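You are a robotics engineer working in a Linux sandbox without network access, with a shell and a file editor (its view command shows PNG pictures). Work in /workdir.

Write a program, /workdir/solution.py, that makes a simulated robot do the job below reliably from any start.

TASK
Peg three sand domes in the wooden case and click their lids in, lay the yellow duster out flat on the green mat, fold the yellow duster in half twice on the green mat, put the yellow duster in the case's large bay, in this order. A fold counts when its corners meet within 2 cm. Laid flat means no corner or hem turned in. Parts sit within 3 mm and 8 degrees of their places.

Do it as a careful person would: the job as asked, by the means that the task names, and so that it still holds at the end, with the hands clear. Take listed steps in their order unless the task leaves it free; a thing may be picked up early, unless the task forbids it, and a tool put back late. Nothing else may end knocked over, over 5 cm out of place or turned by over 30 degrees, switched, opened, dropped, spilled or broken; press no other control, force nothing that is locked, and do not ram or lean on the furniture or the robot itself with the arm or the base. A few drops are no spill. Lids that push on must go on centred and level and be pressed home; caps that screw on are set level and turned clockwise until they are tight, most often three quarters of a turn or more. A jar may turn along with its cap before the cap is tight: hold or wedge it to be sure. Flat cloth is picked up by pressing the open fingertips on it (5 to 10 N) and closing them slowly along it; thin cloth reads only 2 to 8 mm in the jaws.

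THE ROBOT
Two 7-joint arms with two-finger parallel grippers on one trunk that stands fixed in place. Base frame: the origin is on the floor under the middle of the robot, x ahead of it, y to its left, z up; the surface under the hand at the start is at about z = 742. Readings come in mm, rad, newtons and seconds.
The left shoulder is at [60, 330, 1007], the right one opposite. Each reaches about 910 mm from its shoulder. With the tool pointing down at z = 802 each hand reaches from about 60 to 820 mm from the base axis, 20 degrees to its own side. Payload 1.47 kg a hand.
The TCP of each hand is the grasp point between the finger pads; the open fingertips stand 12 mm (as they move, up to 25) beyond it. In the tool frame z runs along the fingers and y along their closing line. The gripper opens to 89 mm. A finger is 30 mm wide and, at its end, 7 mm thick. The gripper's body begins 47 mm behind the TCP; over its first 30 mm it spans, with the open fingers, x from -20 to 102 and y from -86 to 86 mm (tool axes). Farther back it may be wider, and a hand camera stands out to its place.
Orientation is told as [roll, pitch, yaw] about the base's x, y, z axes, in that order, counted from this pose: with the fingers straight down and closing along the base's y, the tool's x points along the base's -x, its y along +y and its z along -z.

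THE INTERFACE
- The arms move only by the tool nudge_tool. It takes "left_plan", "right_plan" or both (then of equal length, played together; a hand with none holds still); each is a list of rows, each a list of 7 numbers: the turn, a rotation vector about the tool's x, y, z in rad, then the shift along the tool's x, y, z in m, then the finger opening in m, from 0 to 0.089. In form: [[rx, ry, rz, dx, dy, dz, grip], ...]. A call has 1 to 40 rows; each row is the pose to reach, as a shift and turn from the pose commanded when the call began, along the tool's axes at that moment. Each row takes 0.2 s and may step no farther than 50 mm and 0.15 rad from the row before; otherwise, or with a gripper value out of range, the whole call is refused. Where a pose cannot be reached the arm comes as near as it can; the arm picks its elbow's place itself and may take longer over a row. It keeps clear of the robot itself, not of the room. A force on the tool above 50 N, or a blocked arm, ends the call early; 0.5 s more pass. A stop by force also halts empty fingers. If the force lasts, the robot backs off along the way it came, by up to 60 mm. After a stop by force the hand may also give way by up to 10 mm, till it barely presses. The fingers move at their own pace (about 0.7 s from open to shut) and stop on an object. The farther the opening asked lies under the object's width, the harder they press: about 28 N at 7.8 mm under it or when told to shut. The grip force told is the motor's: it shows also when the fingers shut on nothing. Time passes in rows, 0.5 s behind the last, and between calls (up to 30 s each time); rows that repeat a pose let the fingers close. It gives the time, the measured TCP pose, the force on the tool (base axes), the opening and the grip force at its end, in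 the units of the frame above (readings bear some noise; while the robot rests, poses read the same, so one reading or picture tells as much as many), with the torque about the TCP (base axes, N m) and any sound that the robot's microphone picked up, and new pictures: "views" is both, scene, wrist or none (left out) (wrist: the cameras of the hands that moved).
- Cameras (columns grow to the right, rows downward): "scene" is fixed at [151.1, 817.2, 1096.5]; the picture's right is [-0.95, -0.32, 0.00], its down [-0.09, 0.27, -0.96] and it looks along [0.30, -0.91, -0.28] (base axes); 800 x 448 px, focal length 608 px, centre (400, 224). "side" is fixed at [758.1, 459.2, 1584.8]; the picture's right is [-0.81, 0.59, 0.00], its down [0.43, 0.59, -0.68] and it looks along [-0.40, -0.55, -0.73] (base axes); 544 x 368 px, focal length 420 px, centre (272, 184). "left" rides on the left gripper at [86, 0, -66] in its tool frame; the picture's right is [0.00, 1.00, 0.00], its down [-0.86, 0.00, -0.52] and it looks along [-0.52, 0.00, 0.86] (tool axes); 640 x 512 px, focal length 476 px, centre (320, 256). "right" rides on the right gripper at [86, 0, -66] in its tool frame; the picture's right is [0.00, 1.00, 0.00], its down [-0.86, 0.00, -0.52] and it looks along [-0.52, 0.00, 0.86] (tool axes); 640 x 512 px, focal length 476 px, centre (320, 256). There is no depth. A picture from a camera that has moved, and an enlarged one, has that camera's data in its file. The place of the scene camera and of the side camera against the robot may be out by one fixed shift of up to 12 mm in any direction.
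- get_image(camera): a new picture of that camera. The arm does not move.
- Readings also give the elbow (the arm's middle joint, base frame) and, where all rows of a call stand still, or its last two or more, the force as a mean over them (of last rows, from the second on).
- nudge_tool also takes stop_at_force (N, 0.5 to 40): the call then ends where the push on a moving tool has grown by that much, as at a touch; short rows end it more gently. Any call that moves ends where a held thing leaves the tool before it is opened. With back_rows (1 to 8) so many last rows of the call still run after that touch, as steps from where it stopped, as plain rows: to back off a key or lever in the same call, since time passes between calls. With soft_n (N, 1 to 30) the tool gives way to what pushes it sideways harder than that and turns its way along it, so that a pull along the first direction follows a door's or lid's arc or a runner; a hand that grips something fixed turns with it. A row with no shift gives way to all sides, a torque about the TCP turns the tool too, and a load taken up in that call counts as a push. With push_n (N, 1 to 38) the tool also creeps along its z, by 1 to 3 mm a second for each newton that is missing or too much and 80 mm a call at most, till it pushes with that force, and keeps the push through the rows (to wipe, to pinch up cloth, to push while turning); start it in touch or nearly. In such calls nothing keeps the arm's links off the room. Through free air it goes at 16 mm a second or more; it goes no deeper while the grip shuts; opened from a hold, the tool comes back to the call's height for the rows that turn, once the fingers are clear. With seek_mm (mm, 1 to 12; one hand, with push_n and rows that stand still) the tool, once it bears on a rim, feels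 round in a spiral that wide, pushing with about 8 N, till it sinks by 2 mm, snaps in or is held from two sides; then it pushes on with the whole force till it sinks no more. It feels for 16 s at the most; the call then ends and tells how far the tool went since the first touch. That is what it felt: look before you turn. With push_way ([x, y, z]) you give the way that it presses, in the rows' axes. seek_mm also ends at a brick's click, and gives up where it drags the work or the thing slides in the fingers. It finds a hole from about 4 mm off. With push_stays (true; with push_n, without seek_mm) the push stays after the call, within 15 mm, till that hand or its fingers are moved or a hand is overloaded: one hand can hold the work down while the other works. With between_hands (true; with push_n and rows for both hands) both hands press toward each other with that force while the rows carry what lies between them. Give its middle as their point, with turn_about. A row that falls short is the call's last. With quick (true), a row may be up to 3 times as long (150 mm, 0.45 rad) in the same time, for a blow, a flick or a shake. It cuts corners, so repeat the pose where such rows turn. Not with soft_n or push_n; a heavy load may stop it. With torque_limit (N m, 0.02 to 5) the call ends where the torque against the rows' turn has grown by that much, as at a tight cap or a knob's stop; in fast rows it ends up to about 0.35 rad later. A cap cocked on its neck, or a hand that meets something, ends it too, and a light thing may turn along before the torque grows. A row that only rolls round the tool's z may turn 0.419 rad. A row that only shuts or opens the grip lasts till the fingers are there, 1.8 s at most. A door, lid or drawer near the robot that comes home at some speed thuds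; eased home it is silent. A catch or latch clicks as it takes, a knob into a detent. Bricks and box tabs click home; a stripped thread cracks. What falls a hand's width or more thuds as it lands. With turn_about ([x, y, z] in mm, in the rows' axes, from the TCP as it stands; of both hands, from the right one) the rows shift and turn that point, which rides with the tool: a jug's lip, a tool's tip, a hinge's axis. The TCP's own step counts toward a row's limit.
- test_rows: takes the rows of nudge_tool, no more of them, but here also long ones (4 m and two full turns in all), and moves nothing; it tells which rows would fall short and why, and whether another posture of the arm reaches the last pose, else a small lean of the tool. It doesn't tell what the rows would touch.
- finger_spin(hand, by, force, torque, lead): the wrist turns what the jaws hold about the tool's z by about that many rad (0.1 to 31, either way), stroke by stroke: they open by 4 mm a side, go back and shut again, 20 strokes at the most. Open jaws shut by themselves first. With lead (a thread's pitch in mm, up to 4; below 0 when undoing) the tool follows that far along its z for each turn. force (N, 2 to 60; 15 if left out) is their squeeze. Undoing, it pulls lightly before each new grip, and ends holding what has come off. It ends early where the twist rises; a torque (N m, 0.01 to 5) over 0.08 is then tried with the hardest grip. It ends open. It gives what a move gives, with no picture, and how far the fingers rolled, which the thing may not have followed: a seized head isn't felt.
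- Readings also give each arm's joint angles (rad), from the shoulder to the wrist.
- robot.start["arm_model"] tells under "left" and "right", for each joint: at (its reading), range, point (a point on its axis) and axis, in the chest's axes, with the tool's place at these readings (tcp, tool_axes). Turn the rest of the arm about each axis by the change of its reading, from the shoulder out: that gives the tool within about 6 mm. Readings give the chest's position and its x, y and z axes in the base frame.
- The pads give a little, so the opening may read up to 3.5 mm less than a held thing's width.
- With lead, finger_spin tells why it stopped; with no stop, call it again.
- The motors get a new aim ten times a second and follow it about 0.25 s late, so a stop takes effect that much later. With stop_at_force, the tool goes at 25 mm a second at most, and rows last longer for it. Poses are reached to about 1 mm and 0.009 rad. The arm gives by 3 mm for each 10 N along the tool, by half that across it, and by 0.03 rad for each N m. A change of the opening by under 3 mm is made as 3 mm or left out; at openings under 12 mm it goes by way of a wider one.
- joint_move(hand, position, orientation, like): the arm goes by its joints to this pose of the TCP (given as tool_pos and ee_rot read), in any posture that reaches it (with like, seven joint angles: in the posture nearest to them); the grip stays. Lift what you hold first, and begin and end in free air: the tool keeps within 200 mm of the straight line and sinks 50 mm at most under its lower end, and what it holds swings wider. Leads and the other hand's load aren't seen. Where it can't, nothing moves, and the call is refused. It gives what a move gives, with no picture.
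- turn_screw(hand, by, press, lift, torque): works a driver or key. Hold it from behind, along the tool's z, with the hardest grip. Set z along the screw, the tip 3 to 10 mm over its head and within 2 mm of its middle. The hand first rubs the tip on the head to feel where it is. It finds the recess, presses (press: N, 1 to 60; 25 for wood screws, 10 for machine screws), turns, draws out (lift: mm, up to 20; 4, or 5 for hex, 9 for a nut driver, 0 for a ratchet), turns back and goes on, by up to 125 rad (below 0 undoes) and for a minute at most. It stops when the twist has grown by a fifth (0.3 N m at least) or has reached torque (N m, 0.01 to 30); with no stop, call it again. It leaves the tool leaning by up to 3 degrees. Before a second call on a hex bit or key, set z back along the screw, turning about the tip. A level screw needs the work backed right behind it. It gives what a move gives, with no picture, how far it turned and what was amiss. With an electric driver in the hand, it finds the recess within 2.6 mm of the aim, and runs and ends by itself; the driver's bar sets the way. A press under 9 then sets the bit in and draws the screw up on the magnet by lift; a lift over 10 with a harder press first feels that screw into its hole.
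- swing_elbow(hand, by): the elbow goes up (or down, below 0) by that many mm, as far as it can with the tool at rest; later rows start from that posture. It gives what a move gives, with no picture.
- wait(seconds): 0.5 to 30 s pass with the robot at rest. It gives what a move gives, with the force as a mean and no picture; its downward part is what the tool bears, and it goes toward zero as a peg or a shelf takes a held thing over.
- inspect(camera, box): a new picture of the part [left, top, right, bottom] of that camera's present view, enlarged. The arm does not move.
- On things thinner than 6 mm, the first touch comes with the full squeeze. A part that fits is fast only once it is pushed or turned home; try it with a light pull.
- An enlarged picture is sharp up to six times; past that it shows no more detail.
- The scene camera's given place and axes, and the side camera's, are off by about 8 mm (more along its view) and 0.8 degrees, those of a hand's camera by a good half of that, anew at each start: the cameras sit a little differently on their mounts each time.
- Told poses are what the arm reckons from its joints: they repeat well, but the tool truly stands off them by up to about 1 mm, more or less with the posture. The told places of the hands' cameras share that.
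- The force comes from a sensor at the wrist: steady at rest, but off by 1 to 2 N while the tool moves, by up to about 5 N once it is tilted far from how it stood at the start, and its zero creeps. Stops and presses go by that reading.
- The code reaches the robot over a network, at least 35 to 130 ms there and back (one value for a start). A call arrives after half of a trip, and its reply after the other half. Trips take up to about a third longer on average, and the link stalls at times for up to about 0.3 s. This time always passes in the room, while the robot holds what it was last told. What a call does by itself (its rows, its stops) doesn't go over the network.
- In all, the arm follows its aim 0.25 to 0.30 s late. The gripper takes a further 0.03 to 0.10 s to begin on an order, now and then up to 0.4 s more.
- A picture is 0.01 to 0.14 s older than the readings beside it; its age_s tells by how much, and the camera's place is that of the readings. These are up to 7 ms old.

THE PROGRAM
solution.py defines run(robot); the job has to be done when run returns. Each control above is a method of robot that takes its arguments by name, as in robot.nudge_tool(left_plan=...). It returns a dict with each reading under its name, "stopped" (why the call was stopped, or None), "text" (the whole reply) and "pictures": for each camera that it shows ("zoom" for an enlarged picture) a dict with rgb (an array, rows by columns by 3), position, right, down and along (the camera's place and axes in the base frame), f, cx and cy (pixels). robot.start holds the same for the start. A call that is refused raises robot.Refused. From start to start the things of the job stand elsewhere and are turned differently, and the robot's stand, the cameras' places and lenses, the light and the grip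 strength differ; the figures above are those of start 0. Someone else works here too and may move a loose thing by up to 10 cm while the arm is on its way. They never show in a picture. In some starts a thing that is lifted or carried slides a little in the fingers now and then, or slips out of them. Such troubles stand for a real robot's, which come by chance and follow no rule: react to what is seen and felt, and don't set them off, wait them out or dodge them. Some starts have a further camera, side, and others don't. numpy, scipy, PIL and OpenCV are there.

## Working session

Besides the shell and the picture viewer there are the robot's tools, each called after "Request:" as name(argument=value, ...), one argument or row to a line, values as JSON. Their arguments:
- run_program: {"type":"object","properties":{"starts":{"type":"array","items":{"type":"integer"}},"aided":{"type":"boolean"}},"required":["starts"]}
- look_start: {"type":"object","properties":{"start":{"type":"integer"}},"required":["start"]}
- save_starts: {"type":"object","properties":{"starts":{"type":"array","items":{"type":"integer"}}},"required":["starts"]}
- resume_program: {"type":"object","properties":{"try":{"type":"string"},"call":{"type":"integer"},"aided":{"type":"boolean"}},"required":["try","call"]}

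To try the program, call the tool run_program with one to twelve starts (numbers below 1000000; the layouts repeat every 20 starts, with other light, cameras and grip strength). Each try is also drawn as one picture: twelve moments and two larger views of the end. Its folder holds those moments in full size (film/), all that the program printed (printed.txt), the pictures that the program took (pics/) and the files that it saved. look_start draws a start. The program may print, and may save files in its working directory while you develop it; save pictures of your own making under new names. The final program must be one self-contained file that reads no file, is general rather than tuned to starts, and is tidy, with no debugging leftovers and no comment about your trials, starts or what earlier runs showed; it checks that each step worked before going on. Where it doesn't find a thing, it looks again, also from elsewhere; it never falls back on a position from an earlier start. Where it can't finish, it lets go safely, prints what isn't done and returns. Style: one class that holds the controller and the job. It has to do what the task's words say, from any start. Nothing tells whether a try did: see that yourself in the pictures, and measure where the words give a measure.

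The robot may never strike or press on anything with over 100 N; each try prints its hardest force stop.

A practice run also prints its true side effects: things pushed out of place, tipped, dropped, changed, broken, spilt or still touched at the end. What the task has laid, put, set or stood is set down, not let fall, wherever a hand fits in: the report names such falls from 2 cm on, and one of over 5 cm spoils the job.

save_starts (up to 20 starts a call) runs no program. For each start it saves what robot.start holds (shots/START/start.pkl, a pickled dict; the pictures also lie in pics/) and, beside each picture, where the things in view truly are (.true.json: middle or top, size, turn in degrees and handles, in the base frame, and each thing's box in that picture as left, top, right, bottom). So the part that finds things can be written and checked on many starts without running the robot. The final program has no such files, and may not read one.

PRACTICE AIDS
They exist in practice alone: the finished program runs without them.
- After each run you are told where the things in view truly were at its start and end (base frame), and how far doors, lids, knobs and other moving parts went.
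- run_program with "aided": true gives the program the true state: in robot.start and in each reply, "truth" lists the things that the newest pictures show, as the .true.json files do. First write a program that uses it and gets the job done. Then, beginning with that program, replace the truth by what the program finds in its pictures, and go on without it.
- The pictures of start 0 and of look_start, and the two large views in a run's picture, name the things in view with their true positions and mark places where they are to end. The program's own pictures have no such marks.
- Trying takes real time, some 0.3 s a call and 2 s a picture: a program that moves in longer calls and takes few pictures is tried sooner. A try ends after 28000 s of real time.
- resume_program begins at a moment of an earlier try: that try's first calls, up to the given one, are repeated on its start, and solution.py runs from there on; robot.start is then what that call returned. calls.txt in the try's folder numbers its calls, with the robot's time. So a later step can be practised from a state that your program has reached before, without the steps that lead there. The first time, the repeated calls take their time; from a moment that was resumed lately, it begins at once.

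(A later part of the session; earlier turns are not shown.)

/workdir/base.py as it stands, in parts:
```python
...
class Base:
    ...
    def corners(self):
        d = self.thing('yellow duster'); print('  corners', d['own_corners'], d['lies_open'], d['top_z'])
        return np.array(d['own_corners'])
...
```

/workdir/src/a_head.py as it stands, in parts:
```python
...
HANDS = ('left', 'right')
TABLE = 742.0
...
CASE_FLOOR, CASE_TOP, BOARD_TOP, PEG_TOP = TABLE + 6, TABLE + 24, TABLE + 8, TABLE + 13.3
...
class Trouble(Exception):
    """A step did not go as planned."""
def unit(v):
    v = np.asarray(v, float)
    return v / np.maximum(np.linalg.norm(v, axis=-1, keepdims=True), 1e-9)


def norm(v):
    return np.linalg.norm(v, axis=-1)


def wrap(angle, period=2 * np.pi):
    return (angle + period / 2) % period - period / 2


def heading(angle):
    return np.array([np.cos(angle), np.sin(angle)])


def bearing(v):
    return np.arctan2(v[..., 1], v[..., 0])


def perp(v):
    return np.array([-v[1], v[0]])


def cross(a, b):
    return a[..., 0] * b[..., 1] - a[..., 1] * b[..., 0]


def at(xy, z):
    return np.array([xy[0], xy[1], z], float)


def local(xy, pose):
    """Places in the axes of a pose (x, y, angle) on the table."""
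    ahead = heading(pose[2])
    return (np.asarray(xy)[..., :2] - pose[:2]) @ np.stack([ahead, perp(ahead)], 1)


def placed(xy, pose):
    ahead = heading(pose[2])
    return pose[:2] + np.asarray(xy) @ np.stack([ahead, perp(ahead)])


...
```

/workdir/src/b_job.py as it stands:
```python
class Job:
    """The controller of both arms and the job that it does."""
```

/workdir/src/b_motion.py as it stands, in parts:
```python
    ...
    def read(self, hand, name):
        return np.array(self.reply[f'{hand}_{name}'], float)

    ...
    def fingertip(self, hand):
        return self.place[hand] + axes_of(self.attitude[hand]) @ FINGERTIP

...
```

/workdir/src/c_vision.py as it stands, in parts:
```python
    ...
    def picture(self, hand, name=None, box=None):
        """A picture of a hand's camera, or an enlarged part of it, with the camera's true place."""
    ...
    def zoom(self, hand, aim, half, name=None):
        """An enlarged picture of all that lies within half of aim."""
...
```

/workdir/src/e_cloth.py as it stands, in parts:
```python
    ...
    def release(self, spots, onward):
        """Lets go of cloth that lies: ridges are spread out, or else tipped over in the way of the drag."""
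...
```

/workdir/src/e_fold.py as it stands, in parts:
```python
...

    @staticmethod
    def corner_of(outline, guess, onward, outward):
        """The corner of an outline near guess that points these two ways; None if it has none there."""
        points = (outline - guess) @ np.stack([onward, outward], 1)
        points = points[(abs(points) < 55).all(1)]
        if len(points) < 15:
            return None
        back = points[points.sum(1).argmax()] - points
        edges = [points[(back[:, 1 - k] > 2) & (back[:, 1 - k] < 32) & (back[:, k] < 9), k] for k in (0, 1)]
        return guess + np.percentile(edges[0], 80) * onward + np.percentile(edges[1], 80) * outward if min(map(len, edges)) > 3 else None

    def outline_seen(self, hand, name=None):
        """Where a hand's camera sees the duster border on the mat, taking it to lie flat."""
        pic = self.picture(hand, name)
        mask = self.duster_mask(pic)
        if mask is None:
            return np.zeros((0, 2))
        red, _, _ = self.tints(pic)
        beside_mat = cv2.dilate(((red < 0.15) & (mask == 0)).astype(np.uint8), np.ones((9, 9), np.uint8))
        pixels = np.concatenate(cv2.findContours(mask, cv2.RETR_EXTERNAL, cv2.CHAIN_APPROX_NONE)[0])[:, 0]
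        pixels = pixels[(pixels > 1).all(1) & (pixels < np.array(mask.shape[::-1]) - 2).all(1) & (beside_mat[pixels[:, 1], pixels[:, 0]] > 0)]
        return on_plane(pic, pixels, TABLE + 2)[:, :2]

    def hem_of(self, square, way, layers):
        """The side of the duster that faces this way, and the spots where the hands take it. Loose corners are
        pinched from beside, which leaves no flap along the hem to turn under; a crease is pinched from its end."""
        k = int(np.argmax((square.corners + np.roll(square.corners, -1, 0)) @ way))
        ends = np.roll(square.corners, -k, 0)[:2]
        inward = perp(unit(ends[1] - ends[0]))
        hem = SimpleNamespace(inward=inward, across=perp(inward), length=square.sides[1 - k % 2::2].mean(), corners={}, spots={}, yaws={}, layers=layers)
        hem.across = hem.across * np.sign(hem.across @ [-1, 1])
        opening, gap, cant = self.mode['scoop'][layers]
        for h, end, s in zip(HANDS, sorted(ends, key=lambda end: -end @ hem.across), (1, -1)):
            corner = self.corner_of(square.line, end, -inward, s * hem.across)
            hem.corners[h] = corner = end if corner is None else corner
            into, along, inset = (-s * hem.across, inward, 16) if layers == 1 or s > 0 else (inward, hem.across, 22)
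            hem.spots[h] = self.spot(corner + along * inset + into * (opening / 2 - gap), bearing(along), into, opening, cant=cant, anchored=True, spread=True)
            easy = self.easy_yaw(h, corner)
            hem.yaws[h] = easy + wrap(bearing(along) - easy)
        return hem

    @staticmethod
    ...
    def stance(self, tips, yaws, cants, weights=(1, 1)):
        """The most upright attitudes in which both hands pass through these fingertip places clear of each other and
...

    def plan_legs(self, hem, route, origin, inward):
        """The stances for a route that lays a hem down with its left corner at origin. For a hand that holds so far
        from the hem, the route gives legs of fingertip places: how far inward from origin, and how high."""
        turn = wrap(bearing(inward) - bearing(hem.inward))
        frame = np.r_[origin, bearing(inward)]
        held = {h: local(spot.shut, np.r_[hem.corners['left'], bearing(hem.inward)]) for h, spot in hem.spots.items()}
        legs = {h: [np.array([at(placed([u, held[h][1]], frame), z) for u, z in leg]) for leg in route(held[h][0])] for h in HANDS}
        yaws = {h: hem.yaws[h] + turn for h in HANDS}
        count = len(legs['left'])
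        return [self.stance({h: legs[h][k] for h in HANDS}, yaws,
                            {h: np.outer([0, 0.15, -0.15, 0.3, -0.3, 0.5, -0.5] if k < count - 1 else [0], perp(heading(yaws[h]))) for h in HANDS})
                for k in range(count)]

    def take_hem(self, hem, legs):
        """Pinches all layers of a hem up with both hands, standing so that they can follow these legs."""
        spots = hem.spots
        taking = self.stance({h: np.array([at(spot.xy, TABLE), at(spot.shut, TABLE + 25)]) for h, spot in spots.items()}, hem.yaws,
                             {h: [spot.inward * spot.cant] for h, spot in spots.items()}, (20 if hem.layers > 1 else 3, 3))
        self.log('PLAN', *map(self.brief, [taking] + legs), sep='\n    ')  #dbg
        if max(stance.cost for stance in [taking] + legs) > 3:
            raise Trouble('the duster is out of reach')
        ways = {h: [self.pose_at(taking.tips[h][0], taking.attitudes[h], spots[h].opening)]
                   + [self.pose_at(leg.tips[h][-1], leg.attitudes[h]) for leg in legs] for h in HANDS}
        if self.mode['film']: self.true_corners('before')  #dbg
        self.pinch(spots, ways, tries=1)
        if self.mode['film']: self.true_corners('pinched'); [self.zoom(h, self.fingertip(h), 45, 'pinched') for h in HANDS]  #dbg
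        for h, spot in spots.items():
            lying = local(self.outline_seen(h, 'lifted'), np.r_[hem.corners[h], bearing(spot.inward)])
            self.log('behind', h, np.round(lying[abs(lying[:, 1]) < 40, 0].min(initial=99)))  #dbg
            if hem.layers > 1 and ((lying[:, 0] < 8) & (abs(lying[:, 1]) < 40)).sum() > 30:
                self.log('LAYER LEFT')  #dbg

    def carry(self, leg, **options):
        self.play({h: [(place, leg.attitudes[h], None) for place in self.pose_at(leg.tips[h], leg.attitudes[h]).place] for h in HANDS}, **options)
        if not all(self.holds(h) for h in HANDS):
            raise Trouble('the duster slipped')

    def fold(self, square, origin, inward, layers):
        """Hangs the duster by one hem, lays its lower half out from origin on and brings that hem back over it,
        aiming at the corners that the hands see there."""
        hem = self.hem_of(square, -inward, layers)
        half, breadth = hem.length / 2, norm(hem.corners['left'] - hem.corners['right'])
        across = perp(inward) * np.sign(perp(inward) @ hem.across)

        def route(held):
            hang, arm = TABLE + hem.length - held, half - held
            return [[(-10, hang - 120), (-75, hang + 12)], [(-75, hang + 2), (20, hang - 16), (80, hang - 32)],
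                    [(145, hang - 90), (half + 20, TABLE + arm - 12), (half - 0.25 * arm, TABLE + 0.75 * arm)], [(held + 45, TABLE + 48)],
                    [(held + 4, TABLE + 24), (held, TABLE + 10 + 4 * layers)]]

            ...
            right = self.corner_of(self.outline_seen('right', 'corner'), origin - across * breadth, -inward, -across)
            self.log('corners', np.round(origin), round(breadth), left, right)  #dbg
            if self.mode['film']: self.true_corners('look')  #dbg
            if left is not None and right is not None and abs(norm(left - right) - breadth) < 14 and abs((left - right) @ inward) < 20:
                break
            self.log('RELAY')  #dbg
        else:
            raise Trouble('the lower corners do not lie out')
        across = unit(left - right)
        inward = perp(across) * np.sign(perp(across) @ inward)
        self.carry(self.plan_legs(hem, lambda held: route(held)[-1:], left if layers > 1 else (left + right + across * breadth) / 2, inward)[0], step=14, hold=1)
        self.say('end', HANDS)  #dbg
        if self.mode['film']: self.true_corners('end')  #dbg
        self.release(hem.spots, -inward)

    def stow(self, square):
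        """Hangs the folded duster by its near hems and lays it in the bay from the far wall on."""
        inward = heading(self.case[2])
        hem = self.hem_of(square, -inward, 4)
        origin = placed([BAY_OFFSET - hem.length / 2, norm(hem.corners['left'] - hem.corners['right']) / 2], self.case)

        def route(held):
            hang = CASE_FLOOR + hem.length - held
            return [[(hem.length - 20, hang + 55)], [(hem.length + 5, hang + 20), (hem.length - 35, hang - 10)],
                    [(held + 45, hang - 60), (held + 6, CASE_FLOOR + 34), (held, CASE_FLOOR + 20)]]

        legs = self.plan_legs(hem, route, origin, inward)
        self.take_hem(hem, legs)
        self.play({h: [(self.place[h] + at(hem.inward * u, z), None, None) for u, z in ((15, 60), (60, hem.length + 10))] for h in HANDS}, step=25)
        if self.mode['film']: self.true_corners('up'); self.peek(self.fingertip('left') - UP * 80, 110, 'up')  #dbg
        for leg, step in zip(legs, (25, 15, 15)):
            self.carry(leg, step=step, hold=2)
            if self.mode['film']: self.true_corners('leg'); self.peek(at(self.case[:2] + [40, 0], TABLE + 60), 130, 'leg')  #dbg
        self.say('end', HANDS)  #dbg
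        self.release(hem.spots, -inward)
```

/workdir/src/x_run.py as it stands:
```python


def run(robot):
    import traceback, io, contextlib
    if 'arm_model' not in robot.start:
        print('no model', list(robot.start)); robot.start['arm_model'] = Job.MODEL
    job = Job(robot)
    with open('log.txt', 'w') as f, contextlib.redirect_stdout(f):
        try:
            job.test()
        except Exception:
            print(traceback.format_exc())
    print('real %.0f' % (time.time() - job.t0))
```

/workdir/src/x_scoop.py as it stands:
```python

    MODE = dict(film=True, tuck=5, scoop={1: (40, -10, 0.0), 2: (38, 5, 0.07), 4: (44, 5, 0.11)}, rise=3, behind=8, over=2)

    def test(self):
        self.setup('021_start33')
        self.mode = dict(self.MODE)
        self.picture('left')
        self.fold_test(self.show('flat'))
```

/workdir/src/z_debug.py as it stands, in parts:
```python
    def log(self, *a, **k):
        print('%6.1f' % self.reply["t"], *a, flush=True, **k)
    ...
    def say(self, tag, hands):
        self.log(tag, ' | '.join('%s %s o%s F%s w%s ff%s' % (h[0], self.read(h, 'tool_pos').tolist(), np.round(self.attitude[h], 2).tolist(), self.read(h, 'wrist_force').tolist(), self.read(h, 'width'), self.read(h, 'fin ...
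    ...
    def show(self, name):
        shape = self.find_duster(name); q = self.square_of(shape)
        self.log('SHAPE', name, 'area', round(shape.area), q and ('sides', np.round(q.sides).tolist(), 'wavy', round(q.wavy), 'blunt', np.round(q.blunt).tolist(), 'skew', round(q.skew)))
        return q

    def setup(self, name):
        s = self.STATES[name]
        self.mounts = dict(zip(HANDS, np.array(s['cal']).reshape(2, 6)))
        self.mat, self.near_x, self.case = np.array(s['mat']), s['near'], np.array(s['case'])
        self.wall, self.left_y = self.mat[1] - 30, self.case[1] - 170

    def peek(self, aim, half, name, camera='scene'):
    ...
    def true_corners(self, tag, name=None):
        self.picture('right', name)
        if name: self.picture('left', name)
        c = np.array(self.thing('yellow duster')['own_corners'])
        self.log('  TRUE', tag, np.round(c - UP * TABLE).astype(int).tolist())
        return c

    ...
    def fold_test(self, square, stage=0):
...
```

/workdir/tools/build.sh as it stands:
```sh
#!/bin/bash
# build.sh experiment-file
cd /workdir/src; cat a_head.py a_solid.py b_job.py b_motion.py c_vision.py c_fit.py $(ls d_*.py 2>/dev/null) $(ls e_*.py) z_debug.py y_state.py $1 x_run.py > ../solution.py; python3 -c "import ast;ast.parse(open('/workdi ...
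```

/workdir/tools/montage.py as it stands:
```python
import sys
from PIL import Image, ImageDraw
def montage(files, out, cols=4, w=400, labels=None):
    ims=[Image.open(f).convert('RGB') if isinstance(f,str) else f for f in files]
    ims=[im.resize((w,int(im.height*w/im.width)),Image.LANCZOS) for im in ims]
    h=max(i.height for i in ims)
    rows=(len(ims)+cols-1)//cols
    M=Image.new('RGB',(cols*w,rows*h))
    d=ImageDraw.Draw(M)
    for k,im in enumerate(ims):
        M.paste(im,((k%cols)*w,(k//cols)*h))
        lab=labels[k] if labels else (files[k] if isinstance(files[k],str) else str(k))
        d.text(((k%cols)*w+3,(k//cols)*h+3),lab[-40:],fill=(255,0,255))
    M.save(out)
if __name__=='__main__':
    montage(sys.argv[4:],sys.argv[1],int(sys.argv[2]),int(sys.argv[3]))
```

View /workdir/tmp/m.png

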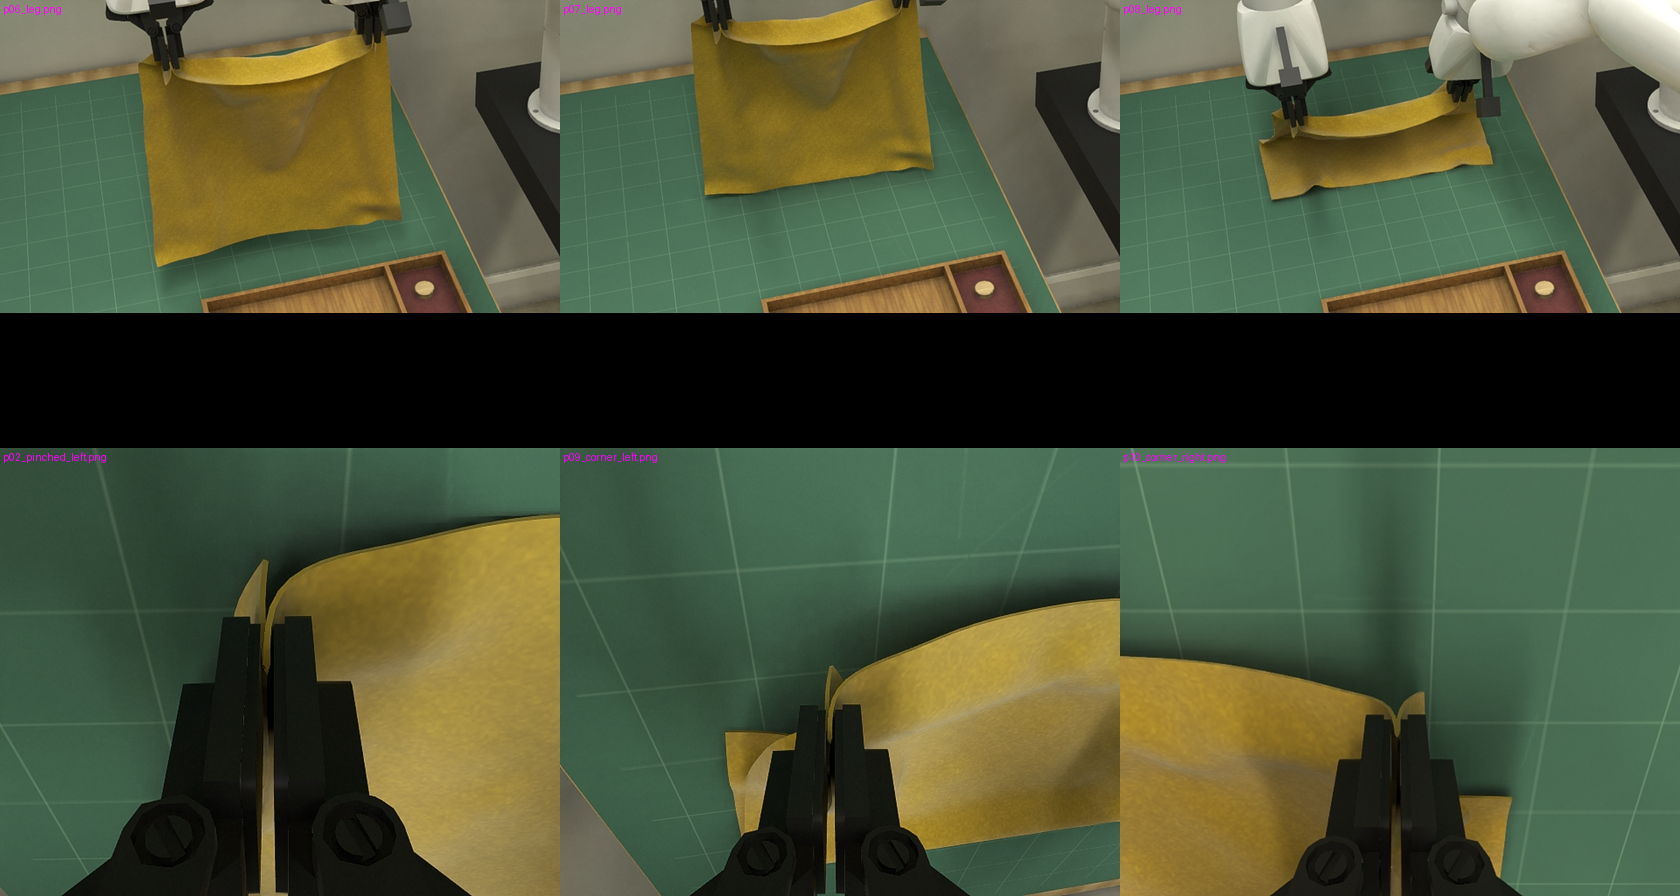

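```bash
cd /workdir && python3 - <<'E'
p='src/e_fold.py'; s=open(p).read()
old=s[s.index("    @staticmethod\n    def corner_of"):s.index("    def outline_seen")]
new='''    @staticmethod
    def corner_of(outline, guess, onward, outward, within=(55, 55)):
        """The corner of an outline near guess that points these two ways; None if it has none there."""
        points = (outline - guess) @ np.stack([onward, outward], 1)
        points = points[(abs(points) < within).all(1)]
        if len(points) < 15:
            return None
        back = points[points.sum(1).argmax()] - points
        edges = [points[(back[:, 1 - k] > 2) & (back[:, 1 - k] < 32) & (back[:, k] < 9), k] for k in (0, 1)]
        return guess + np.percentile(edges[0], 80) * onward + np.percentile(edges[1], 80) * outward if min(map(len, edges)) > 3 else None

'''
s=s.replace(old,new)
old=s[s.index("        def route(held):\n            hang, arm"):s.index("        across = unit(left - right)")]
new='''        hang = TABLE + hem.length - self.mode['shelf'][layers]

        def route(held):
            arm = half - held
            return [[(-10, hang - 120), (-75, hang + 12)], [(-75, hang + 2), (20, hang - 16), (80, hang - 32)],
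                    [(145, hang - 75), (half + 30, TABLE + arm - 35), (half - 0.25 * arm, TABLE + 0.65 * arm)], [(held + 45, TABLE + 48)],
                    [(held + 4, TABLE + 24), (held, TABLE + 10 + 4 * layers)]]

        legs = self.plan_legs(hem, route, origin, inward)
        self.take_hem(hem, legs)
        for attempt in range(4):
            for leg, hold in zip(legs, (3, 0, 0, 1)):
                self.carry(leg, step=30, hold=hold)
                if self.mode['film'] and leg is not legs[3]: self.true_corners('leg'); self.peek(at(origin + inward * 40 - across * breadth / 2, TABLE + 100), 200, 'leg')  #dbg
            left = self.corner_of(self.outline_seen('left', 'corner'), origin + inward * 40, -inward, across, (100, 30))
            right = self.corner_of(self.outline_seen('right', 'corner'), origin + inward * 40 - across * breadth, -inward, -across, (100, 30))
            self.log('corners', np.round(origin), round(breadth), left, right)  #dbg
            if self.mode['film']: self.true_corners('look')  #dbg
            if left is None or right is None:
                dragged = -40
            else:
                dragged = ((left + right) / 2 - origin) @ inward
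                if abs(norm(left - right) - breadth) < 14 and abs((left - right) @ inward) < 20 and dragged < 35:
                    break
            self.log('RELAY', round(dragged))  #dbg
            hang -= dragged / 4.5
            legs = self.plan_legs(hem, route, origin, inward)
        else:
            raise Trouble('the lower corners do not lie out')
'''
s=s.replace(old,new)
open(p,'w').write(s)
p='src/x_scoop.py'; s=open(p).read()
s=s.replace("rise=3,","rise=3, shelf={1: 50, 2: 50},")
open(p,'w').write(s)
E
tools/build.sh x_scoop.py && echo ok
```

```text
ok
```

Request:
resume_program(
  try="021_start33",
  call=65,
  aided=true,
)

```text
start 33: the program ran to its end; ended at 246 s after 118 calls; force stops 0; side effects: duster is still touched; picture: runs/031_start33/film.png
truly, at the start (base frame, mm): collared sand dome middle [369.0, 291.0, 768.0], turned 6.0 degrees; collared sand dome middle [368.0, 217.0, 768.0], turned -101.0 degrees; collared sand dome middle [553.0, 291.0, 768.0], turned 117.0 degrees; cast lid middle [561.0, 212.0, 749.0], turned 26.0 degrees; cast lid middle [471.0, 174.0, 748.0], turned -125.0 degrees; cast lid middle [434.0, 319.0, 748.0], turned 56.0 degrees; yellow duster middle [544.0, -340.0, 763.0], its own corners [[526.0, -365.0, 743.0], [427.0, -418.0, 757.0], [511.0, -357.0, 796.0], [676.0, -335.0, 744.0]], 28% lying open; green mat top [691.0, 10.0, 742.0], turned -90.0 degrees; case's large bay top [527.0, 50.0, 748.0], turned -90.0 degrees; dome board middle [455.0, 250.0, 746.0], turned -90.0 degrees; wooden case middle [490.0, 50.0, 754.0], turned -90.0 degrees
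truly, at the end (base frame, mm): collared sand dome middle [369.0, 291.0, 768.0], turned 6.0 degrees; collared sand dome middle [368.0, 217.0, 768.0], turned -101.0 degrees; collared sand dome middle [553.0, 291.0, 768.0], turned 117.0 degrees; cast lid middle [561.0, 212.0, 749.0], turned 26.0 degrees; cast lid middle [471.0, 174.0, 748.0], turned -125.0 degrees; cast lid middle [434.0, 319.0, 748.0], turned 56.0 degrees; yellow duster middle [546.0, -198.0, 757.0], its own corners [[520.0, -82.0, 743.0], [455.0, -180.0, 787.0], [460.0, -181.0, 798.0], [537.0, -76.0, 743.0]], 30% lying open; green mat top [691.0, 10.0, 742.0], turned -90.0 degrees; case's large bay top [527.0, 50.0, 748.0], turned -90.0 degrees; wooden case middle [490.0, 50.0, 754.0], turned -90.0 degrees; dome board middle [455.0, 250.0, 746.0], turned -90.0 degrees
real 548
```

```bash
cd /workdir/runs/031_start33 && grep -v "PIC\|cost" log.txt | cut -c1-300; ls *.png | tr '\n' ' '
```

```text
 125.9   TRUE corners [[688, -514, 743], [376, -509, 746], [376, -180, 748], [687, -178, 744]] open 1.0 top 751.0 dist [312, 329, 311, 336, 457, 454]
 125.9 SHAPE flat area 103607 ('sides', [314.0, 333.0, 312.0, 330.0], 'wavy', 3, 'blunt', [0.0, 3.0, 2.0, 4.0], 'skew', 7)
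 125.9
    PLAN
 125.9   TRUE before [[688, -514, 1], [376, -509, 4], [376, -180, 6], [687, -178, 2]]
 132.8 press l [405.9, -191.5, 769.7] o[-1.58, -0.0, -0.2] F[-1.5, 1.3, 7.3] w40.2 ff1.3 | r [658.0, -194.7, 769.3] o[-1.58, 0.0, 0.15] F[-2.2, -1.1, 8.2] w39.9 ff1.1
 135.8 shut l [424.2, -191.7, 770.2] o[-1.58, 0.01, -0.2] F[-0.9, -0.5, 4.6] w2.4 ff23.9 | r [638.9, -194.7, 770.0] o[-1.58, 0.0, 0.15] F[0.2, 0.2, 4.2] w2.4 ff24.2
 136.9 lifted l [424.1, -189.8, 792.1] o[-1.58, 0.0, -0.2] F[-0.5, -0.2, 0.0] w2.4 ff24.2 | r [637.6, -194.7, 792.4] o[-1.58, -0.0, 0.15] F[-0.9, -0.1, 0.3] w2.4 ff23.4
 136.9   TRUE pinched [[692, -508, 1], [376, -507, 1], [421, -180, 7], [646, -178, 11]]
 136.9 behind left 39.0
 136.9 behind right 49.0
 141.5   TRUE leg [[684, -144, 19], [376, -116, 12], [411, -86, 279], [635, -87, 280]]
 144.5   TRUE leg [[687, -222, 1], [378, -204, 1], [416, -243, 233], [635, -243, 236]]
 148.4   TRUE leg [[688, -229, 7], [375, -213, 1], [417, -293, 82], [636, -290, 87]]
 151.0 corners [ 365. -175.] 313 [ 371.57509583 -213.61400863] [ 687.91345504 -228.39090907]
 151.0   TRUE look [[688, -229, 7], [375, -213, 1], [413, -222, 32], [636, -222, 34]]
 151.0 RELAY 46
 156.3   TRUE leg [[673, -121, 8], [390, -124, 1], [408, -84, 270], [635, -87, 270]]
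 159.2   TRUE leg [[688, -197, 2], [378, -188, 1], [418, -242, 223], [635, -243, 225]]
 163.1   TRUE leg [[689, -210, 8], [375, -198, 1], [417, -292, 82], [636, -289, 87]]
 165.0 corners [ 365. -175.] 313 [ 372.77469404 -198.90641271] [ 689.15466451 -209.74249461]
 165.0   TRUE look [[689, -210, 8], [375, -198, 1], [413, -222, 32], [636, -222, 34]]
 167.6 end l [424.3, -211.1, 784.2] o[-1.61, -0.01, -0.25] F[-0.8, -0.3, 0.4] w2.4 ff23.7 | r [637.4, -224.7, 781.8] o[-1.61, 0.0, 0.1] F[-0.6, 0.1, 0.2] w2.4 ff23.9
 167.6   TRUE end [[690, -209, 4], [375, -199, 1], [419, -205, 2], [650, -211, 3]]
 171.9   TRUE open [[686, -209, 2], [366, -205, 0], [376, -205, 1], [683, -209, 4]]
 178.3   TRUE corners [[685, -209, 745], [369, -201, 743], [378, -202, 745], [682, -209, 746]] open 0.51 top 754.0 dist [316, 9, 304, 3, 307, 313]
 178.3 SHAPE fold1 area 52912 ('sides', [317.0, 166.0, 317.0, 167.0], 'wavy', 3, 'blunt', [1.0, 1.0, 2.0, 2.0], 'skew', 3)
 178.3 GAPS fold1 [[156, -4, 3], [-160, 4, 1], [-150, 3, 3], [154, -4, 4]] near [3.0, 9.0, 9.0, 3.0] max 316
 178.3
    PLAN
 178.3   TRUE before [[685, -209, 3], [369, -201, 1], [378, -202, 3], [682, -209, 4]]
 185.0 press l [384.9, -213.1, 767.9] o[-6.31, 0.0, -0.07] F[-1.8, 3.3, 8.2] w38.8 ff1.9 | r [377.4, -345.8, 768.4] o[-4.74, 0.06, 0.05] F[-3.0, 0.9, 8.5] w38.8 ff2.2
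 192.8 shut l [385.4, -231.5, 768.6] o[-6.31, 0.0, -0.08] F[0.0, 0.9, 4.0] w7.3 ff1.5 | r [395.0, -346.1, 770.2] o[-4.74, 0.06, 0.05] F[-0.7, 0.8, 1.0] w7.3 ff3.0
 194.4 shut l [385.0, -231.1, 769.7] o[-6.31, 0.0, -0.08] F[-0.1, -1.0, 0.6] w4.5 ff24.2 | r [396.1, -345.8, 774.7] o[-4.74, 0.07, 0.05] F[-0.2, 2.2, 3.5] w2.4 ff24.2
 195.5 lifted l [385.3, -230.8, 794.0] o[-6.31, 0.0, -0.08] F[-0.1, -0.9, -0.1] w4.5 ff23.8 | r [394.5, -346.2, 797.8] o[-4.74, 0.07, 0.05] F[-0.5, 1.1, 0.0] w2.1 ff23.4
 195.5   TRUE pinched [[681, -210, 3], [373, -230, 24], [378, -230, 34], [678, -211, 4]]
 195.5 behind left 32.0
 195.5 behind right 23.0
 200.2   TRUE leg [[367, -93, 26], [319, -181, 276], [323, -183, 286], [369, -95, 34]]
 203.2   TRUE leg [[466, -88, 1], [473, -181, 231], [477, -180, 242], [485, -89, 1]]
 206.2   TRUE leg [[468, -88, 1], [517, -180, 89], [520, -179, 100], [481, -85, 1]]
 208.1 corners [ 405. -150.] 167 None None
 208.1   TRUE look [[468, -88, 1], [454, -180, 46], [459, -181, 56], [481, -85, 1]]
 208.1 RELAY -40
 212.3   TRUE leg [[370, -106, 31], [318, -180, 284], [322, -181, 294], [373, -114, 35]]
 215.2   TRUE leg [[474, -91, 1], [473, -181, 239], [477, -180, 250], [488, -90, 3]]
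 218.2   TRUE leg [[479, -91, 1], [518, -180, 89], [520, -180, 101], [488, -87, 1]]
 220.1 corners [ 405. -150.] 167 None None
 220.1   TRUE look [[479, -91, 1], [455, -180, 45], [459, -181, 56], [488, -87, 1]]
 220.1 RELAY -40
 224.5   TRUE leg [[375, -101, 41], [318, -180, 292], [322, -181, 303], [375, -100, 47]]
 227.4   TRUE leg [[503, -88, 5], [474, -181, 248], [478, -180, 259], [517, -85, 8]]
 230.6   TRUE leg [[501, -87, 1], [518, -180, 89], [520, -179, 101], [514, -82, 1]]
 232.5 corners [ 405. -150.] 167 None None
 232.5   TRUE look [[501, -87, 1], [455, -180, 45], [459, -181, 56], [514, -82, 1]]
 232.5 RELAY -40
 237.1   TRUE leg [[350, -111, 48], [319, -180, 301], [322, -181, 312], [351, -111, 53]]
 240.1   TRUE leg [[524, -89, 11], [474, -181, 257], [478, -180, 268], [526, -85, 16]]
 243.3   TRUE leg [[520, -83, 1], [519, -180, 89], [521, -179, 100], [536, -76, 1]]
 245.2 corners [ 405. -150.] 167 None None
 245.2   TRUE look [[520, -82, 1], [455, -180, 45], [460, -181, 56], [537, -76, 1]]
 245.2 RELAY -40
Traceback (most recent call last):
  File "solution.py", line 1905, in run
    job.test()
    ~~~~~~~~^^
  File "solution.py", line 1895, in test
    self.fold_test(self.show('flat'))
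    ~~~~~~~~~~~~~~^^^^^^^^^^^^^^^^^^^
  File "solution.py", line 1877, in fold_test
    self.fold(square, np.array([max(self.near_x + 60, self.mat[0] + 100), self.left_y - 30]), np.array([1.0, 0]), 2)
    ~~~~~~~~~^^^^^^^^^^^^^^^^^^^^^^^^^^^^^^^^^^^^^^^^^^^^^^^^^^^^^^^^^^^^^^^^^^^^^^^^^^^^^^^^^^^^^^^^^^^^^^^^^^^^^^^
  File "solution.py", line 1778, in fold
    raise Trouble('the lower corners do not lie out')
<run_path>.Trouble: the lower corners do not lie out

film.png p01_flat_right.png p02_pinched_left.png p03_pinched_right.png p04_lifted_left.png p05_lifted_right.png p06_leg.png p07_leg.png p08_leg.png p09_corner_left.png p10_corner_right.png p11_leg.png p12_leg.png p13_leg.png p14_corner_left.png p15_corner_right.png p16_open_left.png p17_open_right.png p18_fold1_right.png p19_pinched_left.png p20_pinched_right.png p21_lifted_left.png p22_lifted_right.png p23_leg.png p24_leg.png p25_leg.png p26_corner_left.png p27_corner_right.png p28_leg.png p29_leg.png p30_leg.png p31_corner_left.png p32_corner_right.png p33_leg.png p34_leg.png p35_leg.png p36_corner_left.png p37_corner_right.png p38_leg.png p39_leg.png p40_leg.png p41_corner_left.png p42_corner_right.png 
```

```bash
cd /workdir/runs/031_start33 && python3 ../../tools/montage.py /workdir/tmp/m.png 3 560 p18_fold1_right.png p19_pinched_left.png p20_pinched_right.png p23_leg.png p24_leg.png p25_leg.png p26_corner_left.png p27_corner_right.png p22_lifted_right.png
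```

```text
(no output)
```

View /workdir/tmp/m.png

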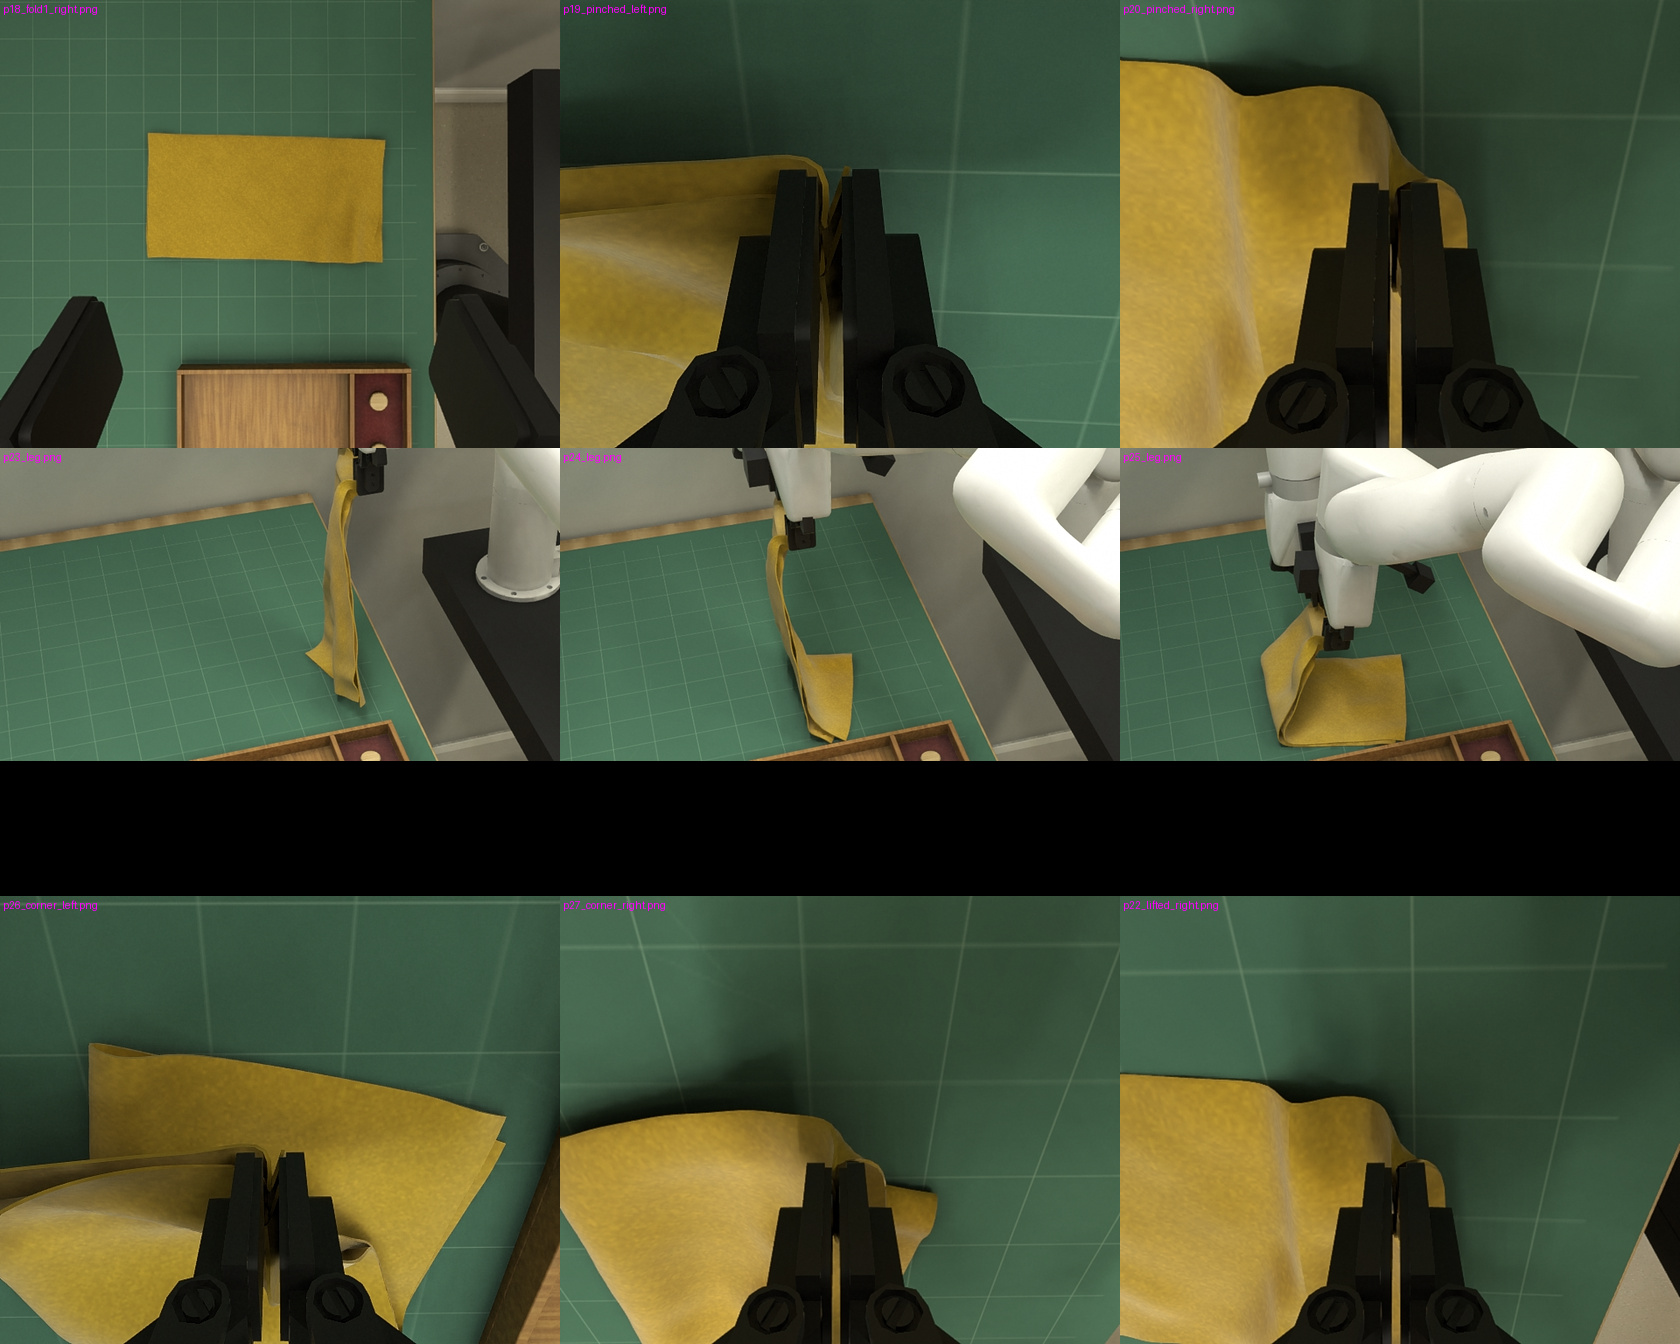

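```bash
cd /workdir && cp src/e_fold.py tmp/e_fold_031.py && python3 - <<'E'
p='src/e_fold.py'; s=open(p).read()

s=s.replace('''        hem = SimpleNamespace(inward=inward, across=perp(inward), length=square.sides[1 - k % 2::2].mean(), corners={}, spots={}, yaws={}, layers=layers)
        hem.across = hem.across * np.sign(hem.across @ [-1, 1])
''','''        hem = SimpleNamespace(inward=inward, across=perp(inward) * np.sign(perp(inward) @ [-1, 1]), layers=layers,
                              length=square.sides[1 - k % 2::2].mean(), corners={}, spots={}, yaws={}, shelves={})
''')
s=s.replace('''            into, along, inset = (-s * hem.across, inward, 16) if layers == 1 or s > 0 else (inward, hem.across, 22)
''','''            into, along, inset, hem.shelves[h] = ((-s * hem.across, inward, 16, self.mode['shelf'][layers]) if layers == 1 or s > 0
                                                  else (inward, hem.across, 22, 0))
''')
s=s.replace('''            hem.yaws[h] = easy + wrap(bearing(along) - easy)
''','''            hem.yaws[h] = easy + wrap(bearing(along) - easy)
        hem.breadth = norm(hem.corners['left'] - hem.corners['right'])
''')
old=s[s.index("    def plan_legs"):s.index("    def take_hem")]
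new='''    def plan_legs(self, hem, route, origin, inward):
        """The stances for a route that lays a hem down with its left corner at origin. For a hand that holds so far
        from the hem, and whose ridge holds the cloth out so far before it falls, the route gives legs of fingertip
        places: how far inward from origin, and how high."""
        held = np.array([local(hem.spots[h].shut, np.r_[hem.corners['left'], bearing(hem.inward)]) for h in HANDS])
        yaws = {h: hem.yaws[h] + wrap(bearing(inward) - bearing(hem.inward)) for h in HANDS}
        routes = [route(u, hem.shelves[h]) for h, (u, _) in zip(HANDS, held)]
        legs = []
        for k, pair in enumerate(map(np.array, zip(*routes))):
            apart = np.sqrt(np.minimum(norm(held[0] - held[1]) ** 2 - norm(pair[0] - pair[1]) ** 2, np.ptp(held[:, 1]) ** 2))
            aside = held[0, 1] + np.sign(held[1, 1]) * np.outer([0, 1], apart)
            cants = [0, 0.15, -0.15, 0.3, -0.3, 0.5, -0.5] if k < len(routes[0]) - 1 else [0]
            legs.append(self.stance({h: np.c_[placed(np.c_[leg[:, 0], v], np.r_[origin, bearing(inward)]), leg[:, 1]]
                                     for h, leg, v in zip(HANDS, pair, aside)},
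                                    yaws, {h: np.outer(cants, perp(heading(yaws[h]))) for h in HANDS}))
        return legs

'''
s=s.replace(old,new)
old=s[s.index("    def fold(self"):s.index("    def stow")]
new='''    def lower_hem(self, hem, origin, inward):
        """Where the hands see the hem lie that they are to meet: its left corner, and the way inward from it.
        None if it does not lie out straight."""
        across = perp(inward) * np.sign(perp(inward) @ hem.across)
        outline = self.outline_seen('left', 'corner')
        left = self.corner_of(outline, origin + inward * 40, -inward, across, (100, 30 if hem.layers == 1 else 70))
        if left is None:
            return None
        if hem.layers == 1:
            right = self.corner_of(self.outline_seen('right', 'corner'), origin + inward * 40 - across * hem.breadth, -inward, -across, (100, 30))
            if right is None or abs(norm(left - right) - hem.breadth) > 14:
                return None
            along, left = unit(left - right), (left + right + unit(left - right) * hem.breadth) / 2
        else:
            aside, off = (left - outline) @ across, abs((left - outline) @ inward)
            edge = outline[(aside > 8) & (aside < 120) & (off < 6 + 0.35 * aside)]
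            if len(edge) < 20 or np.ptp(edge @ across) < 50:
                return None
            along = cv2.fitLine(edge.astype(np.float32), cv2.DIST_L1, 0, 0.01, 0.01)[:2, 0].astype(float)
        return left, perp(along) * np.sign(perp(along) @ inward)

    def fold(self, square, origin, inward, layers):
        """Hangs the duster by one hem, lays its lower half out from origin on and brings that hem back over it,
        aiming at the corners that the hands see there."""
        hem = self.hem_of(square, -inward, layers)
        half, asked, first = hem.length / 2, (origin, inward), 0

        def route(held, shelf):
            hang, arm, out = TABLE + hem.length - held - shelf, half - held, 0.7 * shelf
            return [[(-10 - out, hang - 120), (-75 - out, hang + 12)],
                    [(-75 - out, hang + 2), (20 - out, hang - 16), (80 - out, hang - 32), (145 - out, hang - 75)],
                    [(half + 30 - out / 2, TABLE + arm - 35), (half - 0.25 * arm, TABLE + 0.65 * arm)], [(held + 45, TABLE + 48)],
                    [(held + 4, TABLE + 24), (held, TABLE + 10 + 4 * layers)]]

        legs = self.plan_legs(hem, route, origin, inward)
        self.take_hem(hem, legs)
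        for attempt in range(6):
            for leg, hold in list(zip(legs, (3, 0, 0, 1)))[first:]:
                self.carry(leg, step=30, hold=hold)
                if self.mode['film'] and leg is not legs[3]: self.true_corners('leg'); self.peek(at(origin + inward * 40 - hem.across * hem.breadth / 2, TABLE + 100), 200, 'leg')  #dbg
            seen = self.lower_hem(hem, origin, inward)
            self.log('corners', np.round(origin), round(hem.breadth), seen and (np.round(seen[0]), np.round(seen[1], 2)))  #dbg
            if self.mode['film']: self.true_corners('look')  #dbg
            if seen is None or norm(seen[0] - asked[0]) > 80 or seen[1] @ asked[1] < 0.95:
                (origin, inward), first, settled = asked, 0, False
                self.log('RELAY')  #dbg
            else:
                onward, aside = local(seen[0], np.r_[origin, bearing(inward)])
                settled = onward < 30 and abs(aside) < 20 and abs(cross(seen[1], inward)) < 0.12
                (origin, inward), first = seen, 2
            legs = self.plan_legs(hem, route, origin + inward * self.mode['short'][layers] * settled, inward)
            if settled:
                break
        else:
            raise Trouble('the lower corners do not lie out')
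        self.carry(legs[-1], step=14, hold=1)
        self.say('end', HANDS)  #dbg
        if self.mode['film']: self.true_corners('end'); [self.zoom(h, self.fingertip(h), 50, 'end') for h in HANDS]  #dbg
        self.release(hem.spots, -inward)

'''
s=s.replace(old,new)
s=s.replace("norm(hem.corners['left'] - hem.corners['right']) / 2], self.case)","hem.breadth / 2], self.case)")
s=s.replace('''        def route(held):
            hang = CASE_FLOOR + hem.length - held
            return [[(hem.length - 20, hang + 55)], [(hem.length + 5, hang + 20), (hem.length - 35, hang - 10)],
''','''        def route(held, shelf):
            hang, wall = CASE_FLOOR + hem.length - held - shelf, hem.length - 0.7 * shelf
            return [[(wall - 20, hang + 55)], [(wall + 5, hang + 20), (wall - 35, hang - 10)],
''')
open(p,'w').write(s)
open('src/x_scoop.py','w').write('''
    MODE = dict(film=True, tuck=5, scoop={1: (40, -10, 0.0), 2: (38, 5, 0.07), 4: (44, 5, 0.11)}, rise=3, shelf={1: 42, 2: 42, 4: 30}, short={1: 0, 2: 5})

    def test(self):
        self.setup('021_start33')
        self.mode = dict(self.MODE)
        self.picture('left')
        self.fold_test(self.show('flat'), 1)
''')
E
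tools/build.sh x_scoop.py && cat tools/mockfold.py && grep -n "17[0-9]\.[0-9]" runs/031_start33/calls.txt | head -30
```

```text
import sys; sys.path[:0]=['/workdir','/workdir/tools']
from mock import *
import os; os.chdir('/workdir/tmp')
for k in map(int,sys.argv[1:]):
    m=Mock(k); j=Job(m); m.job=j; j.say=lambda *a:None; j.keep=lambda *a:None; j.cloth_truth=lambda:None; j.gaps=lambda *a:None; j.zoom=lambda *a:None
    j.log=lambda *a,**k:(print(*a,**k) if a[0] in ('PLAN','elbow','MISS') else None)
    c=j.thing('wooden case')['centre']; x0=max(c[0]-166,330+0.5*max(0,c[1]-70)); yl=c[1]-170; o=np.array([x0,yl])
    j.case=np.r_[c[:2],0.]; j.mat=j.case[:2]-[191,660]; j.wall=j.mat[1]-30; j.near_x=x0; j.left_y=yl
    j.mode=dict(j.MODE,film=False); j.outline_seen=lambda *a:np.zeros((0,2))
    print('=====',k,c); j.posture('left',*j.rest_pose('left')[:2]); j.posture('right',*j.rest_pose('right')[:2]); t=time.time()
    dx=float(os.environ.get('DX',20))
    j.corner_of=lambda o,g,*a:g
    m.polys=[rect(o+[dx+156,-173],0,312,330),rect(o+[191,-142],0,312,165),rect(o+[145,-112],0,158,165)]
    j.fold_test(j.show('flat'))
    print('cpu',time.time()-t,'margin',m.marg)
111:111 170.3 s nudge_tool
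112:112 171.9 s nudge_tool
113:113 172.0 s get_image
114:114 172.1 s inspect
115:115 172.4 s inspect
116:116 174.7 s nudge_tool
117:117 178.3 s nudge_tool
118:118 178.3 s get_image
119:119 179.0 s get_image
```

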